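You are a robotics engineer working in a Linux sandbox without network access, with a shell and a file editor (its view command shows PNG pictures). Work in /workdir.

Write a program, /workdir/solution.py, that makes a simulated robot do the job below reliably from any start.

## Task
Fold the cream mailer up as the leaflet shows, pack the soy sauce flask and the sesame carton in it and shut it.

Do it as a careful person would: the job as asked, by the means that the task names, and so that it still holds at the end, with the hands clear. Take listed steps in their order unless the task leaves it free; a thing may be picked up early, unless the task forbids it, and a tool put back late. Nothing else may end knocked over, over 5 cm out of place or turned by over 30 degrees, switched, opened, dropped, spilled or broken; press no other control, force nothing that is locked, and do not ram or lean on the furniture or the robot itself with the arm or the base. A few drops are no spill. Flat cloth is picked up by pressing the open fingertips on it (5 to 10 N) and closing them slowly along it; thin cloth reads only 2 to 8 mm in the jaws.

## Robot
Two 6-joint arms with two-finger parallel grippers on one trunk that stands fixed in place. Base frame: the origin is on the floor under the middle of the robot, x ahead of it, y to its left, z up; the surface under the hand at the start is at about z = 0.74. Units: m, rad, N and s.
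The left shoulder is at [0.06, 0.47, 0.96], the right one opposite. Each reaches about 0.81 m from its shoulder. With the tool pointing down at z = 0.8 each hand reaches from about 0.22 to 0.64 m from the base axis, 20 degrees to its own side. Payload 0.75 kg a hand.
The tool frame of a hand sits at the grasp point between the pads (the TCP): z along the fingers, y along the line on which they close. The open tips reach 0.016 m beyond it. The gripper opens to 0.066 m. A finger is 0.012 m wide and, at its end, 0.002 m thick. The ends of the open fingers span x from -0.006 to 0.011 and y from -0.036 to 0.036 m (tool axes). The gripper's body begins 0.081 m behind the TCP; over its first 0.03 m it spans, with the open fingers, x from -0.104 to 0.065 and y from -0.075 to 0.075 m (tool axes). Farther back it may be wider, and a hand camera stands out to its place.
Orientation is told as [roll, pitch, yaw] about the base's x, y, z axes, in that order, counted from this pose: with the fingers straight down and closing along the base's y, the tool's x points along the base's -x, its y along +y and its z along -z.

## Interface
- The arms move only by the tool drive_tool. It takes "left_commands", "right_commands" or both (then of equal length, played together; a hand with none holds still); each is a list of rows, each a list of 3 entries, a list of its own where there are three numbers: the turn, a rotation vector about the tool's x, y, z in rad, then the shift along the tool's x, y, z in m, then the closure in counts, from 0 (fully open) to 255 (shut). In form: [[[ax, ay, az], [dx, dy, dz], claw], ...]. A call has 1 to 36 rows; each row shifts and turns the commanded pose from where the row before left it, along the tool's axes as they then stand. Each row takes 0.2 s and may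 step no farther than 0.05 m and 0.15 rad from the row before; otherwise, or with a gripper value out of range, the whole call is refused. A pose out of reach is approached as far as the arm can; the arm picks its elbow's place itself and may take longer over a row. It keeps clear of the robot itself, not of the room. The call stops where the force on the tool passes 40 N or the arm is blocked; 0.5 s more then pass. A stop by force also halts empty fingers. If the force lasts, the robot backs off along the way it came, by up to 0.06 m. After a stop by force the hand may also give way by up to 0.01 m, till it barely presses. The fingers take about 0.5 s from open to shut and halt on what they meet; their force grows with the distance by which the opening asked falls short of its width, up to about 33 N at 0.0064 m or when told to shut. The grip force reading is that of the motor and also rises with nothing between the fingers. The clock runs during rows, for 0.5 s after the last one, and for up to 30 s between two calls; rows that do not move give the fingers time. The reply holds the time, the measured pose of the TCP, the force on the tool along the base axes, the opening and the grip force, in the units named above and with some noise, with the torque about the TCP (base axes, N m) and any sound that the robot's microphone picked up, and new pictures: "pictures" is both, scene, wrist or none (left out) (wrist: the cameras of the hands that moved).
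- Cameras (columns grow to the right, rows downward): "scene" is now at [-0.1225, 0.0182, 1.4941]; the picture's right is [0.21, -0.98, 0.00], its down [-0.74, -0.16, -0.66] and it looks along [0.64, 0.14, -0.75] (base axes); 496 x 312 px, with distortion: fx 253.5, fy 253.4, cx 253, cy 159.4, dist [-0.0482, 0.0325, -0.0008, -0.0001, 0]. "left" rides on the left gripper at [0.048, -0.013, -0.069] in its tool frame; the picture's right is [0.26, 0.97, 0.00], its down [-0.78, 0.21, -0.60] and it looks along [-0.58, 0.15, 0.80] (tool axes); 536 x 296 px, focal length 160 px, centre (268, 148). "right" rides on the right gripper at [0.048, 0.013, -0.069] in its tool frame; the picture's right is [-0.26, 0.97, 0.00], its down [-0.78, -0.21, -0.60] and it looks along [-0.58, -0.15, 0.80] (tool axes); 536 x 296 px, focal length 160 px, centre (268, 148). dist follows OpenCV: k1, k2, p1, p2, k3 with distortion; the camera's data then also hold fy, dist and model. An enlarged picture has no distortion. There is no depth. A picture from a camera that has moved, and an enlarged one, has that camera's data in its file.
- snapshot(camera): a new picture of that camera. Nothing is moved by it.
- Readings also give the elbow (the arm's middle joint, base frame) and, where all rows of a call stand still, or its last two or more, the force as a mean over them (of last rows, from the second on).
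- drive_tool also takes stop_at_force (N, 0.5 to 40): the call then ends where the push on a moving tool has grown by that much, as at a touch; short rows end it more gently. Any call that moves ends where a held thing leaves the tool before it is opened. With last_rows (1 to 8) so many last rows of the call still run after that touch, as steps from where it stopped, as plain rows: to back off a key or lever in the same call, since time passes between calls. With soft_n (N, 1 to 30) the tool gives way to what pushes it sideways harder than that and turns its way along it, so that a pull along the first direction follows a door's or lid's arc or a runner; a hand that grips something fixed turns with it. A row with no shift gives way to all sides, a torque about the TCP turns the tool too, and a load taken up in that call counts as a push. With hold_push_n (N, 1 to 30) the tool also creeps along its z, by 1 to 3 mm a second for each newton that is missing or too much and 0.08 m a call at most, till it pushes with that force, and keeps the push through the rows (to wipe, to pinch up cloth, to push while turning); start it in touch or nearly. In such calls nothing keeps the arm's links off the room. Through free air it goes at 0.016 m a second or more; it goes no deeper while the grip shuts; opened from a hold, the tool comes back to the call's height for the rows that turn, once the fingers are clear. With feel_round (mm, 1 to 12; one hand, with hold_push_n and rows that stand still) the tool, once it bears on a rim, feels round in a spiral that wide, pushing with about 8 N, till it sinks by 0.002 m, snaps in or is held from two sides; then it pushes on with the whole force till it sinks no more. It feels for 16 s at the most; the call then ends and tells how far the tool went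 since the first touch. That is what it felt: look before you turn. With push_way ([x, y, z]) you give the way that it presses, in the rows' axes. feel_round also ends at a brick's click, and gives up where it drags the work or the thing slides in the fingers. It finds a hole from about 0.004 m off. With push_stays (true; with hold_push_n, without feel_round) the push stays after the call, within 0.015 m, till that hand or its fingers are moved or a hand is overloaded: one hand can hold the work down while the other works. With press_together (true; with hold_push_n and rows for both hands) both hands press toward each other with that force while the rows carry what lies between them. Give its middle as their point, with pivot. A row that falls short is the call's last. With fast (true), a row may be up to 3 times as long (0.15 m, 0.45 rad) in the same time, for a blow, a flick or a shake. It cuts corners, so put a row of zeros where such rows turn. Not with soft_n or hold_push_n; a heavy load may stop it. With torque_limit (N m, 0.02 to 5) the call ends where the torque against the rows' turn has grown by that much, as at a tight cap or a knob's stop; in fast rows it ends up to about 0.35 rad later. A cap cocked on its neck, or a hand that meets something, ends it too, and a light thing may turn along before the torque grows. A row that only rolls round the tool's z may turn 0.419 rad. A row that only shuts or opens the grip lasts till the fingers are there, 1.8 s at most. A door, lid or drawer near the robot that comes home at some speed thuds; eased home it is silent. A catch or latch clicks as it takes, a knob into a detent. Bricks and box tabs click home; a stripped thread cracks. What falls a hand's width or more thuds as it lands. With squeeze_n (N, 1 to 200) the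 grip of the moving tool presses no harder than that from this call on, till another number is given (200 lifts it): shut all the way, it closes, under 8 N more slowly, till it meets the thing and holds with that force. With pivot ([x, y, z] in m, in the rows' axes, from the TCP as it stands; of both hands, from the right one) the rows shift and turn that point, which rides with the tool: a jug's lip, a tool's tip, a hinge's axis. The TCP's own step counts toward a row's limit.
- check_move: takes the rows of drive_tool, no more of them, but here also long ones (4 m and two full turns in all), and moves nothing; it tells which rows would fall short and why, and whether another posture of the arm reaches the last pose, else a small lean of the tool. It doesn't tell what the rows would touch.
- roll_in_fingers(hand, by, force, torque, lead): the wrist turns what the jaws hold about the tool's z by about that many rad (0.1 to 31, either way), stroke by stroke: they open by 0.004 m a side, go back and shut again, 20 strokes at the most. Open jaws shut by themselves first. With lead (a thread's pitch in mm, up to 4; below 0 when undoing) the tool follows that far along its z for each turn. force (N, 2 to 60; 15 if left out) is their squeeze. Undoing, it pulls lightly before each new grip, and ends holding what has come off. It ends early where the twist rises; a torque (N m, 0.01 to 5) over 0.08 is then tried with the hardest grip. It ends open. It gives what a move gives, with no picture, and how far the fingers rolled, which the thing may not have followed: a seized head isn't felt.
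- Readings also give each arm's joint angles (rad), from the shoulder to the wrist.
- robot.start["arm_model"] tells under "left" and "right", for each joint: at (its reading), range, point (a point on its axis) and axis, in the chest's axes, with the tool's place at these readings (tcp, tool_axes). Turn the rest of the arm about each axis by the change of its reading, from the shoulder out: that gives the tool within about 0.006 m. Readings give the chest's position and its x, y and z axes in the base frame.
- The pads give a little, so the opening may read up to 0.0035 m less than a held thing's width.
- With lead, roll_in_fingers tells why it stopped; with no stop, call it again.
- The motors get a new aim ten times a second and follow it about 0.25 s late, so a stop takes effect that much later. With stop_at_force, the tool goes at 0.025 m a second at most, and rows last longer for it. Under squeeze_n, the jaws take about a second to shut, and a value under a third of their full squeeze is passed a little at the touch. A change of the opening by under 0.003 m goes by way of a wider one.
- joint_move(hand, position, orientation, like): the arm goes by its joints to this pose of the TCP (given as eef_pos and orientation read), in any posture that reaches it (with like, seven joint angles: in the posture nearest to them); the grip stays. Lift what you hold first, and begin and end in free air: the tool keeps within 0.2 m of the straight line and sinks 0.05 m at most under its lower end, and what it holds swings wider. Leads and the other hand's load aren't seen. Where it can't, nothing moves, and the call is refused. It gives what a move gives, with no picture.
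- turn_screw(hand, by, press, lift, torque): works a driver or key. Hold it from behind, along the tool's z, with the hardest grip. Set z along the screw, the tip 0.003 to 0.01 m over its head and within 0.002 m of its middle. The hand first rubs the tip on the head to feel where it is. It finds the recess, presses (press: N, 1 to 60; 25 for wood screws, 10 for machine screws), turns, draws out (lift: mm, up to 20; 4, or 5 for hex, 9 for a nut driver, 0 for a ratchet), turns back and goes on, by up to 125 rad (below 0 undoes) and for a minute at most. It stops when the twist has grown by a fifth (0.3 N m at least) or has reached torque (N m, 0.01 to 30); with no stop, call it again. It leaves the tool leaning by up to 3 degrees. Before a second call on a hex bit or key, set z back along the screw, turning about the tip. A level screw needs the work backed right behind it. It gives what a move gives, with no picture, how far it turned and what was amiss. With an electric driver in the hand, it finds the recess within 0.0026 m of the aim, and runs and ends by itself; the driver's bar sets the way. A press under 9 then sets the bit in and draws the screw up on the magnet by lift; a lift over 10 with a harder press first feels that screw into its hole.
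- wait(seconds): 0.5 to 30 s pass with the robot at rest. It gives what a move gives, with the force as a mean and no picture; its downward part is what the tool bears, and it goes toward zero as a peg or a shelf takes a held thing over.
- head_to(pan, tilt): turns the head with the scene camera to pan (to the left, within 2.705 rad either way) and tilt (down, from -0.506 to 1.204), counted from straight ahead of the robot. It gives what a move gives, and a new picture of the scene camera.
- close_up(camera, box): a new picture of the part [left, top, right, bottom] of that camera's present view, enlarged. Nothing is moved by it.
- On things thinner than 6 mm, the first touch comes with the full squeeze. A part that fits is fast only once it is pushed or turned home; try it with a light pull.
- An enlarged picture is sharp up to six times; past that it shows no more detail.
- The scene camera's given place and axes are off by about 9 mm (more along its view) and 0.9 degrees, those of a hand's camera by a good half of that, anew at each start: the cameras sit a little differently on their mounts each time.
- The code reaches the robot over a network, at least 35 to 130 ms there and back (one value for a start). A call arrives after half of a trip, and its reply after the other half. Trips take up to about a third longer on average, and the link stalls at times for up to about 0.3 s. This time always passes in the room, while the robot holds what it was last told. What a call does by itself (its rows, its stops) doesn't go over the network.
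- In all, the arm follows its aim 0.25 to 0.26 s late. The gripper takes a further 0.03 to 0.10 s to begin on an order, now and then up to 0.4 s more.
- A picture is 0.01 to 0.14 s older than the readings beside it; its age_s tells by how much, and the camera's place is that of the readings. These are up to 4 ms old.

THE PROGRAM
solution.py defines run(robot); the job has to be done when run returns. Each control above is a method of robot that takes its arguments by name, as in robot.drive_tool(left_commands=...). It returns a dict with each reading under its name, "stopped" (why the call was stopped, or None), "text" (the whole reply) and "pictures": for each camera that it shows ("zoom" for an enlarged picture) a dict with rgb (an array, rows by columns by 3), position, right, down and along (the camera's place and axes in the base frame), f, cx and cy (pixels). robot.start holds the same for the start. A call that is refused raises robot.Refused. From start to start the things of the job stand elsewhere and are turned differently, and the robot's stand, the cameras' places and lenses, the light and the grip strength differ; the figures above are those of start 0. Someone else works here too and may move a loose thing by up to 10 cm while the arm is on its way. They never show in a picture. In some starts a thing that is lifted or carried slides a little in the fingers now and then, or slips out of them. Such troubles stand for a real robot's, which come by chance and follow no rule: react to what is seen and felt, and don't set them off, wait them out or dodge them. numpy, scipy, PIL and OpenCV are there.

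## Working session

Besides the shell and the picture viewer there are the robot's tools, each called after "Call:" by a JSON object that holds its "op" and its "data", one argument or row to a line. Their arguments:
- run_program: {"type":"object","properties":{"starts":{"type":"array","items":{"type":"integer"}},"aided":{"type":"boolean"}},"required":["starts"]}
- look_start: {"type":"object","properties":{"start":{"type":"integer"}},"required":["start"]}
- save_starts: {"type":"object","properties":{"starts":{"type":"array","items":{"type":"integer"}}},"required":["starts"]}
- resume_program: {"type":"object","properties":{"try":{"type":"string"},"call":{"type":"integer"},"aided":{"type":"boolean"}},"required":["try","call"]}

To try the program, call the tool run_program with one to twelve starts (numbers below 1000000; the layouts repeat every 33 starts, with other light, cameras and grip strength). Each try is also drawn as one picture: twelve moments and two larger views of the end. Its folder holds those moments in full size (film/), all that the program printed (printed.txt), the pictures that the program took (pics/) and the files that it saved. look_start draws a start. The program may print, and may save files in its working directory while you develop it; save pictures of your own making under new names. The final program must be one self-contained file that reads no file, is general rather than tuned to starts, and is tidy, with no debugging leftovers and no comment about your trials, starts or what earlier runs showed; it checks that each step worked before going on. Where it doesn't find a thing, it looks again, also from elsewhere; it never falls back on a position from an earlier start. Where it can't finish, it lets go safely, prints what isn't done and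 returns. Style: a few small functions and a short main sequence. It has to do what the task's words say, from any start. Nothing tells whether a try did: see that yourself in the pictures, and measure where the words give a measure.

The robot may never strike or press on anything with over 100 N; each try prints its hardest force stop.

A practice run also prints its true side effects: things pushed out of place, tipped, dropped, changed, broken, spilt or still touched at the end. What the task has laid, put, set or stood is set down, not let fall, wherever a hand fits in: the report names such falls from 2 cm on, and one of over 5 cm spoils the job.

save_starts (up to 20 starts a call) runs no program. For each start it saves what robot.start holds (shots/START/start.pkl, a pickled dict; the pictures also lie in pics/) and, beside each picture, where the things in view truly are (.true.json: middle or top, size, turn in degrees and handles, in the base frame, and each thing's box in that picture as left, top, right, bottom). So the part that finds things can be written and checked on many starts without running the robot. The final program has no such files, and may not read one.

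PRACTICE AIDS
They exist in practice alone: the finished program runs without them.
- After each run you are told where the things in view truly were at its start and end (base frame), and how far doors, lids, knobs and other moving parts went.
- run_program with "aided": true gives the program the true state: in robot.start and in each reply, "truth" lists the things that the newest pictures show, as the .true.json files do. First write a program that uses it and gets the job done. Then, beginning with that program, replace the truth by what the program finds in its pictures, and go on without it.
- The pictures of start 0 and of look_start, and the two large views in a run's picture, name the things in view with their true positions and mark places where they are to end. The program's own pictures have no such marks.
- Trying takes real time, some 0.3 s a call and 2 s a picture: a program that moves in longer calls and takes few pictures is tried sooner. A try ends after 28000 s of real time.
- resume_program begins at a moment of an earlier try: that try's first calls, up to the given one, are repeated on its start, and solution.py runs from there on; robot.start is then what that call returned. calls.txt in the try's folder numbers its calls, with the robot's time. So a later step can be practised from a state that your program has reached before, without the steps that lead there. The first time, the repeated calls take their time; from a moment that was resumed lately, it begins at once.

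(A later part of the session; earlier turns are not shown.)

```bash
cd /workdir && cat dev/head.py dev/model.py dev/arm.py
```

```text
import re

import cv2
import numpy as np
from scipy.optimize import least_squares
from scipy.spatial.transform import Rotation

TABLE = 0.74
UP = np.array([0.0, 0.0, 1.0])
DOWN = np.diag([-1.0, 1.0, -1.0])
SIDES = {'left': 1, 'right': -1}


class Failed(Exception):
    """A step did not work and cannot be mended."""


class Stopped(Failed):
    """An arm met more resistance than it may."""


# ---------------------------------------------------------------- geometry

def unit(v):
    v = np.asarray(v, float)
    return v / np.linalg.norm(v)


def turn(rotvec):
    return cv2.Rodrigues(np.asarray(rotvec, float))[0]


def rotvec(R):
    return Rotation.from_matrix(R).as_rotvec()


def rx(a):
    c, s = np.cos(a), np.sin(a)
    return np.array([[1, 0, 0], [0, c, -s], [0, s, c]])


def ry(a):
    c, s = np.cos(a), np.sin(a)
    return np.array([[c, 0, s], [0, 1, 0], [-s, 0, c]])


def rz(a):
    c, s = np.cos(a), np.sin(a)
    return np.array([[c, -s, 0], [s, c, 0], [0, 0, 1]])


def frame(R=np.eye(3), p=(0, 0, 0)):
    T = np.eye(4)
    T[:3, :3], T[:3, 3] = R, p
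    return T


def apply(T, points):
    return np.asarray(points, float) @ T[:3, :3].T + T[:3, 3]


def planar(x, y, heading):
    return frame(rz(heading), (x, y, TABLE))


def tool(p, along, camera_side):
    """Fingertip pose at p: the fingers point `along`, the hand's camera lies toward `camera_side`."""
    z = unit(along)
    x = unit(camera_side - z * np.dot(camera_side, z))
    return frame(np.column_stack([x, np.cross(z, x), z]), p)


def shifted(T, by):
    return frame(T[:3, :3], T[:3, 3] + by)


def between(A, B, t):
    R = A[:3, :3] @ turn(t * rotvec(A[:3, :3].T @ B[:3, :3]))
    return frame(R, A[:3, 3] + t * (B[:3, 3] - A[:3, 3]))


def gap(A, B):
    return np.linalg.norm(A[:3, 3] - B[:3, 3]), np.linalg.norm(rotvec(A[:3, :3].T @ B[:3, :3]))


def lean(degrees, toward):
    """A direction that leans this far from straight down, toward the given bearing (degrees)."""
    a, b = np.radians(degrees), np.radians(toward)
    return np.array([np.sin(a) * np.cos(b), np.sin(a) * np.sin(b), -np.cos(a)])


# ---------------------------------------------------------------- the mailer
# Its frame: origin on the table under the floor's middle, x toward the lid, y to the left, z up.

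def mirrored(outline):
    return [(x, -y) for x, y in reversed(outline)]


def whole(half):
    return half + mirrored(half)


def make_panels():
    """name: (parent, a point on the crease, the crease's axis, outline in the flat blank)"""
    ear = [(0.0622, 0.095), (0.0622, 0.145), (0.0664, 0.1494), (0.1074, 0.1494), (0.1216, 0.1246), (0.1234, 0.095)]
    panels = {
        'floor': (None, (0, 0), (1, 0), whole([(-0.059, 0.0982), (0.059, 0.0982)])),
        'front': ('floor', (-0.059, 0), (0, 1),
                  whole([(-0.1146, 0.002), (-0.118, 0.008), (-0.1254, 0.011), (-0.1254, 0.095), (-0.059, 0.095)])),
        'back': ('floor', (0.059, 0), (0, -1), whole([(0.059, 0.095), (0.1259, 0.095)])),
        'lid': ('back', (0.1259, 0), (0, -1), whole([(0.1259, 0.087), (0.2406, 0.087)])),
        'flap': ('lid', (0.2406, 0), (0, -1), whole([(0.2406, 0.0822), (0.2806, 0.0822), (0.2886, 0.0802), (0.295, 0.076),
                                                     (0.2994, 0.0698), (0.3016, 0.0602)])),
    }
    for side, s in SIDES.items():
        for name, parent, y, outline in (
            ('front ear', 'front', 0.095, [(-x, y) for x, y in reversed(ear)]),
            ('back ear', 'back', 0.095, ear),
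            ('outer', 'floor', 0.0982, [(-0.0595, 0.0982), (-0.0603, 0.1653), (0.0603, 0.1653), (0.0595, 0.0982)]),
            ('top', side + ' outer', 0.1653, [(-0.0559, 0.1653), (-0.0558, 0.1722), (0.0558, 0.1722), (0.0559, 0.1653)]),
            ('inner', side + ' top', 0.1722, [(-0.0558, 0.1722), (-0.0532, 0.2362), (0.0532, 0.2362), (0.0558, 0.1722)]),
            ('wing', 'lid', 0.087, [(0.1292, 0.087), (0.1306, 0.0966), (0.134, 0.105), (0.141, 0.1154), (0.151, 0.1256),
                                    (0.1674, 0.138), (0.1776, 0.1446), (0.214, 0.1446), (0.2346, 0.087)]),
        ):
            panels[f'{side} {name}'] = parent, (0, s * y), (s, 0), outline if s > 0 else mirrored(outline)
    return panels


def within(outline, point):
    return cv2.pointPolygonTest(np.float32(outline) * 1000, tuple(1000.0 * np.asarray(point)), False) >= 0


def make_rim(step=0.006):
    """Points on the blank's free edges and slots: (panel, point, outward normal)."""
    slots = [[(x + dx, y + dy) for dx, dy in ((-0.0125, -0.0026), (0.0125, -0.0026), (0.0125, 0.0026), (-0.0125, 0.0026))]
             for x in (-0.031, 0.031) for y in (-0.0916, 0.0916)]
    rim = []
    for name, loop in [(name, panel[3]) for name, panel in PANELS.items()] + [('slot', slot) for slot in slots]:
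        loop = np.array(loop)
        for a, b in zip(loop, np.roll(loop, -1, 0)):
            length = np.linalg.norm(b - a)
            normal = np.array([a[1] - b[1], b[0] - a[0]]) / length
            count = int(length / step + 0.3)
            for t in (np.arange(count) + 0.5) / max(count, 1):
                p = a + t * (b - a)
                if name == 'slot' or not any(within(panel[3], p + 0.004 * normal) for panel in PANELS.values()):
                    rim.append(('floor' if name == 'slot' else name, p, normal))
    return rim


CARD = 0.003
PANELS = make_panels()
RIM = make_rim()


def folded(angles):
    """For each panel, the transform from the flat blank to where it is with the creases at these angles (degrees)."""
    frames = {None: np.eye(4)}
    for name, (parent, point, axis, _) in PANELS.items():
        R, p = turn(np.radians(angles.get(name, 0)) * np.array([*axis, 0])), np.array([*point, CARD / 2])
        frames[name] = frames[parent] @ frame(R, p - R @ p)
    return frames


# ---------------------------------------------------------------- arms

TIP = 0.016
WRIST_TO_TIP = 0.1997 + TIP
UPPER, UPPER_BEND, FOREARM = np.hypot(0.3, 0.05955), np.arctan2(0.05955, 0.3), 0.3
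FLANGE = np.array([[0, 0, 1], [0, 1, 0], [-1, 0, 0.0]])
LOW = np.array([-3.0, -1.78, 0.06, -3.0, -1.80, -3.0])
HIGH = np.array([3.0, 1.19, 3.07, 3.0, 2.16, 3.0])
FRICTION = np.radians([0.1, 0.8, 0.5, 0.25, 0.2, 0.3])
SAG = np.radians([0.0, 0.15, 0.11, 0.7, 0.7, 0.0])
OPEN, SHUT = 0.066, 0.0


def forward(shoulder, q):
    """Fingertip pose, elbow and wrist for the joint angles q."""
    R1 = rz(q[0]) @ ry(q[1])
    R2 = R1 @ ry(q[2] - np.pi / 2)
    elbow = shoulder + R1 @ (0.05955, 0, 0.3)
    wrist = elbow + R2[:, 0] * FOREARM
    R = R2 @ rx(q[3]) @ ry(q[4]) @ rx(q[5]) @ FLANGE
    return frame(R, wrist + R[:, 2] * WRIST_TO_TIP), elbow, wrist


def inverse(shoulder, T):
    """The postures that give the fingertip pose T, joint limits aside."""
    d = T[:3, 3] - T[:3, 2] * WRIST_TO_TIP - shoulder
    span = np.linalg.norm(d)
    if span > UPPER + FOREARM - 0.004:
        return []
    q0 = np.arctan2(d[1], d[0])
    lift = np.arctan2(d[2], np.hypot(d[0], d[1])) + np.arccos((UPPER ** 2 + span ** 2 - FOREARM ** 2) / (2 * UPPER * span))
    bend = np.pi - np.arccos((UPPER ** 2 + FOREARM ** 2 - span ** 2) / (2 * UPPER * FOREARM))
    q1 = np.pi / 2 - lift - UPPER_BEND
    q2 = bend - lift + np.pi / 2 - q1
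    M = (rz(q0) @ ry(q1 + q2 - np.pi / 2)).T @ T[:3, :3] @ FLANGE.T
    pitch = np.arccos(np.clip(M[0, 0], -1, 1))
    return [np.array([q0, q1, q2, np.arctan2(s * M[1, 0], -s * M[2, 0]), s * pitch, np.arctan2(s * M[0, 1], s * M[0, 2])])
            for s in (1, -1)]


def gravity(q, press=0.0):
    """The torque on each joint from the arm's weight, and from pressing down with the fingertips."""
    T, elbow, wrist = forward(np.zeros(3), q)
    across, along = rz(q[0])[:, 1], unit(wrist - elbow)
    load = -press / 9.81
    hand = 0.81 * (T[:3, :3] @ (-0.018, 0, 0.095)) + load * (T[:3, 3] - wrist)
    fore = 0.73 * 0.185 * along + (0.81 + load) * (wrist - elbow) + hand
    upper = (0.79 * 0.65 + 1.54 + load) * elbow + fore
    pitch_axis = turn(along * q[3]) @ across
    return -9.81 * np.array([0] + [axis @ np.cross(m, UP) for axis, m in
                                   ((across, upper), (across, fore), (along, hand), (pitch_axis, hand))] + [0])


class Arm:
    """One arm with its calibration, its last readings and its standing command."""

    def __init__(self, name, reading):
        self.name, self.side = name, SIDES[name]
        self.shoulder = np.array([0.06, 0.47 * self.side, 0.96])
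        self.signs = np.array([-self.side, 1, 1, -self.side, 1, -self.side])
        self.errors = np.zeros(15)      # joint zeros, shoulder shift, camera shift, camera turn
        self.opening, self.press = OPEN, 0.0
        self.read(reading)
        T = forward(self.shoulder, self.q)[0]
        self.mount = np.linalg.inv(T) @ Camera(reading['pictures'][name]).pose
        self.command = self.q.copy()
        self.lead = np.zeros(6)
        self.aim = self.pose

    def read(self, reading):
        self.q = np.delete(reading[self.name + '_joint angles'], 2) * self.signs
        tcp = frame(Rotation.from_euler('xyz', reading[self.name + '_orientation']).as_matrix() @ DOWN, reading[self.name + '_eef_pos'])
        exact = inverse(self.shoulder, shifted(tcp, tcp[:3, 2] * TIP))
        if exact and abs(self.q[4]) > 0.15:
            self.q = min(exact, key=lambda q: np.abs(q - self.q).max())
        self.width = reading[self.name + '_grip_width']
        self.force = np.array(reading[self.name + '_ft_force'])

    def pose_at(self, q, errors=None):
        errors = self.errors if errors is None else errors
        return forward(self.shoulder + errors[6:9], q + errors[:6])[0]

    def camera_at(self, q, errors=None):
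        errors = self.errors if errors is None else errors
        return self.pose_at(q, errors) @ self.mount @ frame(turn(errors[12:]), errors[9:12])

    @property
    def pose(self):
        return self.pose_at(self.q)

    def postures(self, T):
        """The readings, within the joints' limits, at which the fingertips are truly at T."""
        found = [q - self.errors[:6] for q in inverse(self.shoulder + self.errors[6:9], T)]
        return [q for q in found if np.all(q > LOW) and np.all(q < HIGH)]

    def posture(self, T):
        found = [q for q in self.postures(T) if q[4] > 0]
        if not found:
            raise Failed(f'the {self.name} arm cannot reach {T[:3, 3].round(3)}')
        return found[0]

    def tcp(self, q):
        T = forward(self.shoulder, q)[0]
        return shifted(T, -TIP * T[:3, 2])

    def line(self, pose=None, opening=None, press=None):
        """The way from the present aim to a new one, as a function of 0..1. Wide turns follow the joints."""
        A, v, a = self.aim, self.opening, self.press
        B, w, b = (old if new is None else new for old, new in zip((A, v, a), (pose, opening, press)))
        first = self.posture(A)
        last = self.posture(B)

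        def point(t):
            T = between(A, B, t)
            if gap(A, B)[1] > 0.6:
                T[:3, :3] = self.pose_at(first + t * (last - first))[:3, :3]
            return T, v + t * (w - v), a + t * (b - a)
        return point

    def target(self, T, opening, press):
        """The command that takes the fingertips on to T, leading each joint by its friction and its load."""
        last, q = self.posture(self.aim), self.posture(T)
        if np.abs(q - last).max() > 1.5:
            raise Failed(f'the {self.name} wrist would have to flip')
        free = np.array([1, not press, not press, 1, 1, 1])
        self.lead = np.clip(self.lead + 4 * free * (q - last), -FRICTION, FRICTION)
        self.aim, self.opening, self.press = T, opening, press
        return q + self.lead - SAG * gravity(q, press), opening

    def row(self, command, opening):
        step = np.linalg.inv(self.tcp(self.command)) @ self.tcp(command)
        self.command = command
        return [rotvec(step[:3, :3]).tolist(), step[:3, 3].tolist(), round(255 * (1 - opening / OPEN))]


def at(pose=None, opening=None, press=None):
    """A way point; what is left out stays as it is."""
    return pose, opening, press


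class Rig:
    """Both arms and the cameras."""

    def __init__(self, robot):
        self.robot = robot
        self.left, self.right = Arm('left', robot.start), Arm('right', robot.start)
        self.arms = (self.left, self.right)
        self.reply = robot.start

    def note(self, reply):
        self.reply = reply
        for arm in self.arms:
            arm.read(reply)
        return reply

    def jump(self, arm, T, posture=None):
        """Go by the joints, through free air."""
        q = arm.posture(T) if posture is None else posture
        arm.lead = FRICTION * np.sign(q - arm.q)
        arm.command, arm.aim = q + arm.lead - SAG * gravity(q), T
        tcp = arm.tcp(arm.command)
        self.note(self.robot.joint_move(hand=arm.name, position=tcp[:3, 3].tolist(),
                                        orientation=Rotation.from_matrix(tcp[:3, :3] @ DOWN).as_euler('xyz').tolist(),
                                        like=np.insert(arm.command * arm.signs, 2, 0).tolist()))

    def play(self, targets):
        """Send the arms' commands. Any stop makes both arms slack; after a grip that merely ran empty the move goes on."""
        done, count = 0, len(next(iter(targets.values())))
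        while done < count:
            rows = {arm.name + '_commands': [arm.row(*t) for t in some[done:done + 36]] for arm, some in targets.items()}
            stopped = self.note(self.robot.drive_tool(**rows))['stopped']
            if not stopped:
                done += 36
                continue
            print('STOP', stopped)
            for arm in self.arms:
                targets.setdefault(arm, [(arm.command, arm.opening)] * count)
                arm.command = arm.q.copy()
            if 'left the tool' not in stopped:
                for arm in self.arms:
                    arm.aim, arm.lead, arm.press = arm.pose, np.zeros(6), 0.0
                raise Stopped('a move was stopped: ' + stopped)
            done += int(re.search(r'row (\d+)', stopped)[1]) - 1

    def move(self, paths, step=0.025):
        """Take each arm through its way points, in step with the other."""
        rows = {arm: [] for arm in paths}
        for leg in range(max(len(path) for path in paths.values())):
            lines, count = {}, 1
            for arm, path in paths.items():
                point = path[leg] if leg < len(path) else at()
                lines[arm] = arm.line(*point) if isinstance(point, tuple) else arm.line(point)
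                samples = [lines[arm](t) for t in np.linspace(0, 1, 7)]
                for (A, _, a), (B, _, b) in zip(samples, samples[1:]):
                    count = max(count, int(np.ceil(6 * np.max(np.r_[gap(A, B), abs(b - a)] / (step, 0.125, 8.1)))))
            for arm, line in lines.items():
                rows[arm] += [arm.target(*line(t)) for t in np.arange(1, count + 1) / count]
        self.play(rows)

    def touch(self, arm, T, way=()):
        """Set the fingertips down gently at T. Returns how far from T they came to rest."""
        self.move({arm: [*way] + [shifted(T, height * UP) for height in (0.016, 0.007, 0.003, 0.001)] + [at(T, press=2)]})
        offset = arm.pose[:3, 3] - T[:3, 3]
        arm.aim = shifted(T, offset)
        return offset
```

```bash
cd /workdir && cat dev/fold.py dev/dbg.py dev/e17.py dev/e15.py
```

```text
# ---------------------------------------------------------------- folding

AHEAD = np.array([1.0, 0.0, 0.0])
TILT, SLANT, LIFT = 10, 14, 0.065


def straddle(x, crease, edge, opening, tilt):
    """The upright hand with its outer fingertip at a panel's left edge; a tilt above 0 turns both about the crease."""
    dip, rise = np.radians(min(tilt, 0)), np.radians(max(tilt, 0))
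    inner = (x, edge - opening - crease, max(CARD, -opening * np.sin(dip)))
    return frame(rx(rise), (0, crease, 0)) @ frame(rx(dip), inner) @ tool((0, opening / 2, 0), -UP, -AHEAD)


def raise_edge(rig, M, x, dip):
    """Press on a flat left ear with one finger, squeeze its edge with the other and tilt it up."""
    arm, crease, edge, top = rig.left, 0.095, 0.1494, 54
    start = M @ straddle(x, crease, edge + 0.003, OPEN, dip)
    off = rig.touch(arm, start, [at(shifted(start, 0.07 * UP), OPEN)])
    M = shifted(M, off - 0.5 * M[:3, 1] * (off @ M[:3, 1]))
    rig.move({arm: [at(press=11), at(press=19)]})
    dip -= np.clip(np.degrees(np.arcsin(arm.pose[2, 1])) - dip, -1, 1)
    for tilt, opening in ((dip, 0.056), (dip + 1.8, 0.048)):
        rig.move({arm: [at(M @ straddle(x, crease, edge, opening, tilt), opening), at()]})
    rig.move({arm: [M @ straddle(x, crease, edge, opening, tilt) for tilt in np.linspace(3, top, 9)] + [at(press=14)] + [at()] * 6})
    rig.move({arm: [at(opening=OPEN, press=0), backed(arm.aim, 0.02),
                    shifted(M @ straddle(x, crease, edge + 0.02, OPEN, top / 3), 0.07 * UP)]})


def lift(rig, M, end):
    for dip in (-2.4, -3.1, -1.7, -2.4, -3.8, -1.0):
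        raise_edge(rig, M, 0.09 if end == 'back' else -0.09, dip)
        M = look(rig, M, 'raised')
        if rig.angles[f'left {end} ear'] > 18:
            return M
    raise Failed('an ear could not be raised')


def ear_pinch(end, wall, slant=40):
    """The left hand's pose on the left ear of the front or back wall, with the wall raised by this angle."""
    name, sign, slant = f'left {end} ear', 1 if end == 'back' else -1, np.radians(slant)
    ear = np.interp(wall, (0, 30, 90, 150, 170), (47, 38, 3, -17, -35))
    grip = tool((sign * 0.096, 0.128, CARD / 2), (-sign * np.sin(slant), -np.cos(slant), 0), sign * AHEAD if slant else -AHEAD)
    return folded({end: wall, name: ear})[name] @ grip


def backed(T, distance):
    return shifted(T, -distance * T[:3, 2])


def take_ear(rig, M, P):
    """Come in level, one finger under the raised ear, and pinch it."""
    outside = shifted(P, 0.045 * M[:3, 1])
    rig.move({rig.left: [at(shifted(outside, 0.05 * UP), 0.05), shifted(outside, 0.01 * UP), outside, P]})
    show(rig, M, 'around'); print(rig.left.width)
    rig.move({rig.left: [at(opening=SHUT), at(), at()]})
    show(rig, M, 'pinched'); print(rig.left.width)
    assert rig.left.width > 0.0012


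def leave_ear(rig, M):
    outside = shifted(rig.left.aim, 0.045 * M[:3, 1])
    rig.move({rig.left: [at(opening=0.045), outside, shifted(outside, 0.04 * UP)]})


def lid_grip(wall, lid):
    return folded({'back': wall, 'lid': lid})['lid'] @ tool((0.19, -0.064, CARD / 2), (-0.17, 1, 0), -AHEAD)


def take_lid(rig, M, wall):
    grip = M @ lid_grip(wall, 0)
    rig.move({rig.right: [at(shifted(backed(grip, 0.1), 0.03 * UP), OPEN), backed(grip, 0.09), grip, at(opening=SHUT), at(), at()]})
    show(rig, M, 'lid'); print(rig.right.width)
    rig.move({rig.right: [at(press=6)] + [M @ lid_grip(wall + t * (90 - wall), -12 * t) for t in (0.33, 0.67, 1)]})


def leave_lid(rig):
    rig.move({rig.right: [at(opening=0.04, press=0), at(), backed(rig.right.aim, 0.1)]})


def hold_panel(rig, M):
    """The right hand presses the flat right side panel on the table."""
    T = M @ tool((0, -0.19, CARD), lean(22, 90), (0, -1, 0))
    rig.touch(rig.right, T, [at(shifted(T, 0.1 * UP), OPEN)])
    rig.move({rig.right: [at(press=20)]})


def nudge_front(rig, M):
    def tips(x, z):
        return M @ tool((x, 0.05, z), lean(20, -90), -AHEAD)
    rig.move({rig.left: [at(tips(-0.105, 0.13), SHUT), tips(-0.105, 0.05), tips(-0.085, 0.048), tips(-0.066, 0.048), at(), at()]})
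    show(rig, M, 'nudged')
    rig.move({rig.left: [tips(-0.08, 0.05), tips(-0.09, 0.06), tips(-0.09, 0.13)]})


def ear_push(side, end, wall, angle):
    """The pose of the shut fingertips behind an ear that stands at this angle."""
    s, t, name = SIDES[side], 1 if end == 'back' else -1, f'{side} {end} ear'
    radius = np.interp(angle, (-28, 90), (0.046, 0.038))
    bearing = np.interp(angle, (0, 155), (93, 76) if end == 'back' else (80, 97))
    point = apply(folded({end: wall, name: angle})[name], (t * 0.083, s * (0.095 + radius), -0.004))
    return tool(point, lean(57, -s * bearing), -AHEAD)


def fold_ear(rig, arm, M, end, wall):
    start = M @ ear_push(arm.name, end, wall, -28)
    out = arm.side * M[:3, 1]
    rig.move({arm: [at(shifted(start, 0.04 * out + 0.07 * UP), SHUT), shifted(start, 0.03 * out + 0.01 * UP), start] +
              [M @ ear_push(arm.name, end, wall, angle) for angle in range(-10, 156, 15)]})
    show(rig, M, end + ' ear')
    rig.robot.wait(seconds=7)
    rig.move({arm: [M @ ear_push(arm.name, end, wall, angle) for angle in (140, 120, 95, 70)] + [shifted(M @ ear_push(arm.name, end, wall, 70), 0.05 * out + 0.07 * UP)]})


def tilted(M, side, degrees):
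    """The mailer tipped about the floor's other edge, so that this side is in the air."""
    pivot = np.array([0, -SIDES[side] * 0.0982, 0])
    R = rx(SIDES[side] * np.radians(degrees))
    return M @ frame(R, pivot - R @ pivot)


def panel_grip(side, outer, top, inner, slant=np.radians(14)):
    s = SIDES[side]
    grip = tool((-0.018, s * 0.208, CARD / 2), (np.sin(slant), -s * np.cos(slant), 0), -AHEAD)
    return folded({side + ' outer': outer, side + ' top': top, side + ' inner': inner})[side + ' inner'] @ grip


def tip_up(rig, holder, M, goal, side):
    """The holding hand tips the mailer so that this side is in the air, and takes it to the goal. Returns the hand's pose on it."""
    hold = np.linalg.inv(M) @ holder.aim
    rig.move({holder: [at(press=0)] + [tilted(M, side, angle) @ hold for angle in (3, 6, TILT)] +
              [tilted(between(M, goal, t), side, TILT) @ hold for t in (0.5, 1)]})
    return hold


def raise_side(rig, arm, holder, hold, M, goal):
    side = arm.name
    grip = tilted(M, side, TILT) @ panel_grip(side, 0, 0, 20)
    ready = shifted(grip, -0.005 * UP)
    outside = shifted(ready, 0.06 * arm.side * M[:3, 1])
    rig.move({arm: [at(shifted(outside, 0.07 * UP), OPEN), outside, ready, at(grip, SHUT), at(), at()]})
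    show(rig, M, 'pinched'); print(arm.width)
    steps = np.linspace(0.1, 1, 10)
    boxes = [tilted(between(M, goal, t), side, TILT * min(1, 1.6 * (1 - t))) for t in steps]
    rig.move({holder: [box @ hold for box in boxes] + [at(press=7)],
              arm: [box @ panel_grip(side, 90 * t, 8 * t, 20 - 8 * t) for box, t in zip(boxes, steps)]})
    show(rig, goal, 'stage 1')


def leave_side(rig, arm, M):
    rig.move({arm: [M @ panel_grip(arm.name, outer, 3, 7) for outer in (78, 68, 58, 48)] + [at(opening=0.04)]})
    rig.move({arm: [backed(arm.aim, 0.05)]})
    return look(rig, M, 'let go')


def roll_grip(side, outer, fold):
    """The hand's pose and opening for a side panel whose outer wall is raised, and inner wall folded, by these angles.

    At first the shut fingers bear the panel from below; in the end the jaws sit astride its top."""
    s, depth = SIDES[side], 0.035
    panels = folded({side + ' outer': outer, side + ' top': fold / 2, side + ' inner': fold / 2})
    slope = np.radians(max(outer + fold, 55))
    a = apply(panels[side + ' outer'], (-0.026, s * (0.1653 - depth), 0))
    b = apply(panels[side + ' inner'], (-0.026, s * 0.2362, 0)) - (0.064 - depth) * np.array([0, s * np.cos(slope), np.sin(slope)])
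    tilt = np.radians(np.interp(outer, (45, 80), (57, 65)))
    opening = np.interp(outer, (40, 78), (SHUT, OPEN))
    if fold > 45:
        tilt, opening = min(np.arctan2(b[2] - a[2], s * (a[1] - b[1])), tilt), min(np.linalg.norm(b - a), OPEN)
    return frame(rx(-s * tilt), b) @ tool((0, s * opening / 2, 0), lean(SLANT, 0), -AHEAD), opening


def roll_step(M, side, outer, fold):
    T, opening = roll_grip(side, outer, fold)
    return at(M @ T, opening)


def get_under(rig, arm, M, outer):
    under, out = M @ roll_grip(arm.name, outer, 0.3 * outer)[0], arm.side * M[:3, 1]
    rig.move({arm: [at(shifted(under, 0.065 * out + 0.07 * UP), SHUT), shifted(under, 0.065 * out), under]})


def roll(rig, arm, M):
    rig.move({arm: [roll_step(M, arm.name, *angles) for angles in
                    [(45, 14), (55, 18), (66, 22), (78, 27), (88, 35)] + [(91, fold) for fold in (50, 62, 74, 86, 95)] +
                    [(89, fold) for fold in range(105, 146, 10)]]})
    show(rig, M, '145')
    rig.move({arm: [wall_grip(M, arm.name, 0.042, 0.036, 8), wall_grip(M, arm.name, 0.04, 0.02, 0)]})
    show(rig, M, 'deep')
    for opening in (0.03, 0.022, 0.016, 0.011):
        rig.move({arm: [wall_grip(M, arm.name, opening, 0.02, 0), at()]}); show(rig, M, str(opening)); print(arm.width, arm.force)
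    rig.move({arm: [at(opening=SHUT), at(), at()]}); show(rig, M, 'shut'); print(arm.width, arm.force)


def wall_grip(M, side, opening, height, tilt=0, slant=14):
    """The jaws astride a side wall, with the outer fingertip on it at this height."""
    s = SIDES[side]
    hand = tool((0, -s * opening / 2, 0), lean(slant, 0), -AHEAD)
    return at(M @ frame(rx(-s * np.radians(tilt)), (-0.016, s * 0.1, height)) @ hand, opening)


def swing(rig, M, end, goal):
    arm = rig.left
    take_ear(rig, M, M @ ear_pinch(end, 0))
    rig.move({arm: [M @ ear_pinch(end, wall) for wall in range(10, 61, 10)] +
              [between(M, goal, t) @ ear_pinch(end, 60 + 30 * t) for t in np.linspace(0.1, 1, 10)] +
              [goal @ ear_pinch(end, wall) for wall in np.linspace(96, 165, 12)]})
    show(rig, goal, 'peak')
    rig.robot.wait(seconds=12)
    show(rig, goal, 'held')
    rig.move({arm: [goal @ ear_pinch(end, wall) for wall in np.linspace(157, 92, 8)]})
    leave_ear(rig, goal)
    return look(rig, goal, 'released')


def right_side(rig, M, goal):
    L, R = rig.left, rig.right
    L.aim = L.pose
    hold, aloft = np.linalg.inv(M) @ L.aim, shifted(goal, LIFT * UP)
    rig.move({L: [shifted(M, LIFT * UP) @ hold, aloft @ hold]})
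    aloft = L.pose @ np.linalg.inv(hold)
    show(rig, aloft, 'aloft')
    for end in ('back', 'front'):
        fold_ear(rig, R, aloft, end, 85)
        aloft = L.pose @ np.linalg.inv(hold)
        show(rig, aloft, 'ear done')
    get_under(rig, R, aloft, -5)
    show(rig, aloft, 'under')
    steps = np.linspace(1 / 6, 1, 6)
    boxes = [shifted(goal, (1 - t) * LIFT * UP) for t in steps]
    rig.move({L: [box @ hold for box in boxes] + [at(press=10)], R: [roll_step(box, 'right', 42 * t, 13 * t) for box, t in zip(boxes, steps)]})
    M = L.pose @ np.linalg.inv(hold)
    M = planar(*M[:2, 3], heading_of(M))
    print(np.linalg.inv(M) @ look(rig, M, 'down'))
    dump(rig, M, 'down.pkl', W=rig.W)
    roll(rig, R, M)
    return M


import pickle, time
np.set_printoptions(precision=4, suppress=True, linewidth=200)
LOG = []
def short(n):
    return n[13:].replace('left ', 'L').replace('right ', 'R').replace(' wall', '').replace('wall ', '').replace('front ear', 'fe').replace('back ear', 'be').replace('lid wing', 'wing')
def truth_of(rep):
    s = ''
    for t in rep.get('truth', []):
        if 'now' in t and abs(t['now']) > 4.9: s += ' %s=%.0f' % (short(t['name']), t['now'])
        if t['name'] == 'cream mailer': s += ' @%d,%d,%d %d/%d' % (*np.round(1000 * np.array(t['centre'])), t['yaw'] + 90, t['tilt'])
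    return s
def show(rig, mailer, label='', r=0.2, top=0.2):
    pts = apply(mailer, [(x, y, z) for x in (-0.1, 0.1) for y in (-r, r) for z in (0, top)])
    wide = rig.scene
    pixels = wide.project(pts)
    low, high = pixels.min(0), pixels.max(0)
    size = np.minimum(wide.size * max(((high - low) / wide.size).max(), 1 / 6), wide.size)
    low = np.clip((low + high - size) / 2, 0, wide.size - size)
    rep = rig.robot.close_up(camera='scene', box=np.r_[low, low + size].astype(int).tolist())
    inv = np.linalg.inv(mailer)
    print(len(LOG), label, '|', truth_of(rep), '| L', (1000 * (inv @ rig.left.pose)[:3, 3]).round().astype(int), 'R', (1000 * (inv @ rig.right.pose)[:3, 3]).round().astype(int), *sounds(rig))
    LOG.append(dict(label=label, cam=Camera(rep['pictures']['zoom'], wide.pose).__dict__, M=mailer, truth=rep.get('truth'),
                    hands=[(a.pose, a.width, a.side) for a in rig.arms]))
    pickle.dump(LOG, open('log.pkl', 'wb'))
    return rep
def sounds(rig):
    return [l for l in rig.reply['text'].split('\n') if l.strip() and 'f, cx and cy' not in l and not l.startswith(('t:', 'left_', 'right_', 'chest', 'head', 'left joints', 'right joints'))]
def setup(robot):
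    rig = Rig(robot)
    for arm in rig.arms: park(rig, arm)
    mailer = find_blank(rig)
    for arm in rig.arms:
        calibrate(rig, arm, mailer); park(rig, arm)
    return rig, mailer
def dump(rig, mailer, name='state.pkl', **more):
    print('STATE', name, 't', rig.reply['t'])
    pickle.dump(dict(arms=[a.__dict__ for a in rig.arms], scene=rig.scene.__dict__, mailer=mailer, **more), open(name, 'wb'))
def restore(robot, blob):
    import base64, zlib
    d = pickle.loads(zlib.decompress(base64.b64decode(blob)))
    rig = Rig.__new__(Rig); rig.robot = robot; rig.reply = robot.start
    rig.left, rig.right = Arm.__new__(Arm), Arm.__new__(Arm); rig.arms = (rig.left, rig.right)
    for a, s in zip(rig.arms, d['arms']): a.__dict__.update(s)
    for a in rig.arms:
        if not hasattr(a, 'opening'): a.opening, a.press = OPEN, 0.0
    rig.scene = Camera.__new__(Camera); rig.scene.__dict__.update(d['scene'])
    return rig, d['mailer'], d

DATA = []
_note = Rig.note
def note(self, reply):
    _note(self, reply)
    for a in self.arms: DATA.append((a.name, a.command.copy(), a.q.copy(), a.force, reply[a.name + '_torque'], a.press, a.lead.copy()))
    pickle.dump(DATA, open('data.pkl', 'wb'))
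    return reply
Rig.note = note
PIV = {'cream mailer': (0, 0), 'cream mailer front wall': (-0.059, 0), 'cream mailer back wall': (0.059, 0), 'cream mailer left outer wall': (0, 0.0982), 'cream mailer right outer wall': (0, -0.0982)}
def true_pose(rep):
    th = {t['name']: t for t in rep['truth']}
    a = np.array([PIV[n] for n in PIV if n in th]); b = np.array([th[n].get('pivot', th[n]['centre'])[:2] for n in PIV if n in th])
    a0, b0 = a - a.mean(0), b - b.mean(0)
    h = np.arctan2((a0[:, 0] * b0[:, 1] - a0[:, 1] * b0[:, 0]).sum(), (a0 * b0).sum())
    if len(a) < 3: h = np.radians(th['cream mailer']['yaw'] + 90)
    return planar(*(b.mean(0) - rz(h)[:2, :2] @ a.mean(0)), h)
def look(rig, M, label=''):
    rep = show(rig, M, label)
    N = rig.W @ true_pose(rep)
    rig.angles = {**getattr(rig, 'angles', {}), **{panel_name(t['name']): t['now'] for t in rep['truth'] if 'now' in t}}
    return N
def panel_name(n):
    return n[13:].replace('wall top', 'top').replace(' wall', '').replace('lid wing', 'wing').replace('tuck flap', 'flap')
def run(robot):
    rig, M, d = restore(robot, BLOB)
    rig.W = d['W']
    L, R = rig.left, rig.right
    for a in rig.arms: a.read(robot.start)
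    R.command = R.q.copy(); R.press = 0
    rig.move({R: [shifted(R.aim, 0.04 * UP), shifted(R.aim, (0, -0.1, 0.15))]})
    M = look(rig, M, 'start')
    M = right_side(rig, M, planar(0.365, 0.115, np.radians(11)))
    dump(rig, M, W=rig.W)
    rig.move({R: [at(opening=0.03), at(), shifted(R.aim, 0.08 * UP)]}); show(rig, M, 'open')
def run(robot):
    rig, M, d = restore(robot, BLOB)
    rig.W = M @ np.linalg.inv(true_pose(show(rig, M, 'start')))
    L, R = rig.left, rig.right
    rig.jump(L, shifted(M @ straddle(0.09, 0.095, 0.155, OPEN, 0), 0.1 * UP))
    M = lift(rig, M, 'back')
    take_ear(rig, M, M @ ear_pinch('back', 0, 0))
    goal = planar(0.335, 0.14, np.radians(15))
    rig.move({L: [between(M, goal, t) @ ear_pinch('back', 0, 0) for t in np.linspace(0.2, 1, 5)]})
    leave_ear(rig, goal)
    M = look(rig, goal, 'carried')
    M = swing(rig, M, 'back', planar(0.44, 0.18, np.radians(-15)))
    rig.move({L: [shifted(M @ straddle(-0.06, 0.095, 0.245, OPEN, 0), 0.1 * UP)]})
    M = lift(rig, M, 'front')
    M = swing(rig, M, 'front', planar(0.39, 0.18, np.radians(-12)))
    hold_panel(rig, M)
    M = look(rig, M, 'held')
    dump(rig, M, 'walls.pkl', W=rig.W)
    fold_ear(rig, L, M, 'back', 76)
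    M = look(rig, M, 'ear done')
    fold_ear(rig, L, M, 'front', 78)
    M = look(rig, M, 'ear done')
    dump(rig, M, 'ears.pkl', W=rig.W)
    rig.move({R: [at(press=0), shifted(R.aim, 0.05 * UP), shifted(R.aim, 0.12 * UP)]})
    take_lid(rig, M, 74)
    M = look(rig, M, 'held')
    raise_side(rig, L, R, M, M)
    rig.move({R: [M @ lid_grip(w, -12) for w in (97, 104)] + [at()] * 6}); show(rig, M, 'back nudged')
    rig.move({R: [at(M @ lid_grip(92, -4), press=0)]})
    leave_lid(rig)
    M = leave_side(rig, L, M)
    hold_panel(rig, M)
    M = look(rig, M, 'held')
    nudge_front(rig, M)
    M = look(rig, M, 'released')
    dump(rig, M, 'stage1.pkl', W=rig.W)
    roll(rig, L, M)
    dump(rig, M, W=rig.W)
    rig.move({L: [at(opening=0.04), at()]}); show(rig, M, 'open')
```

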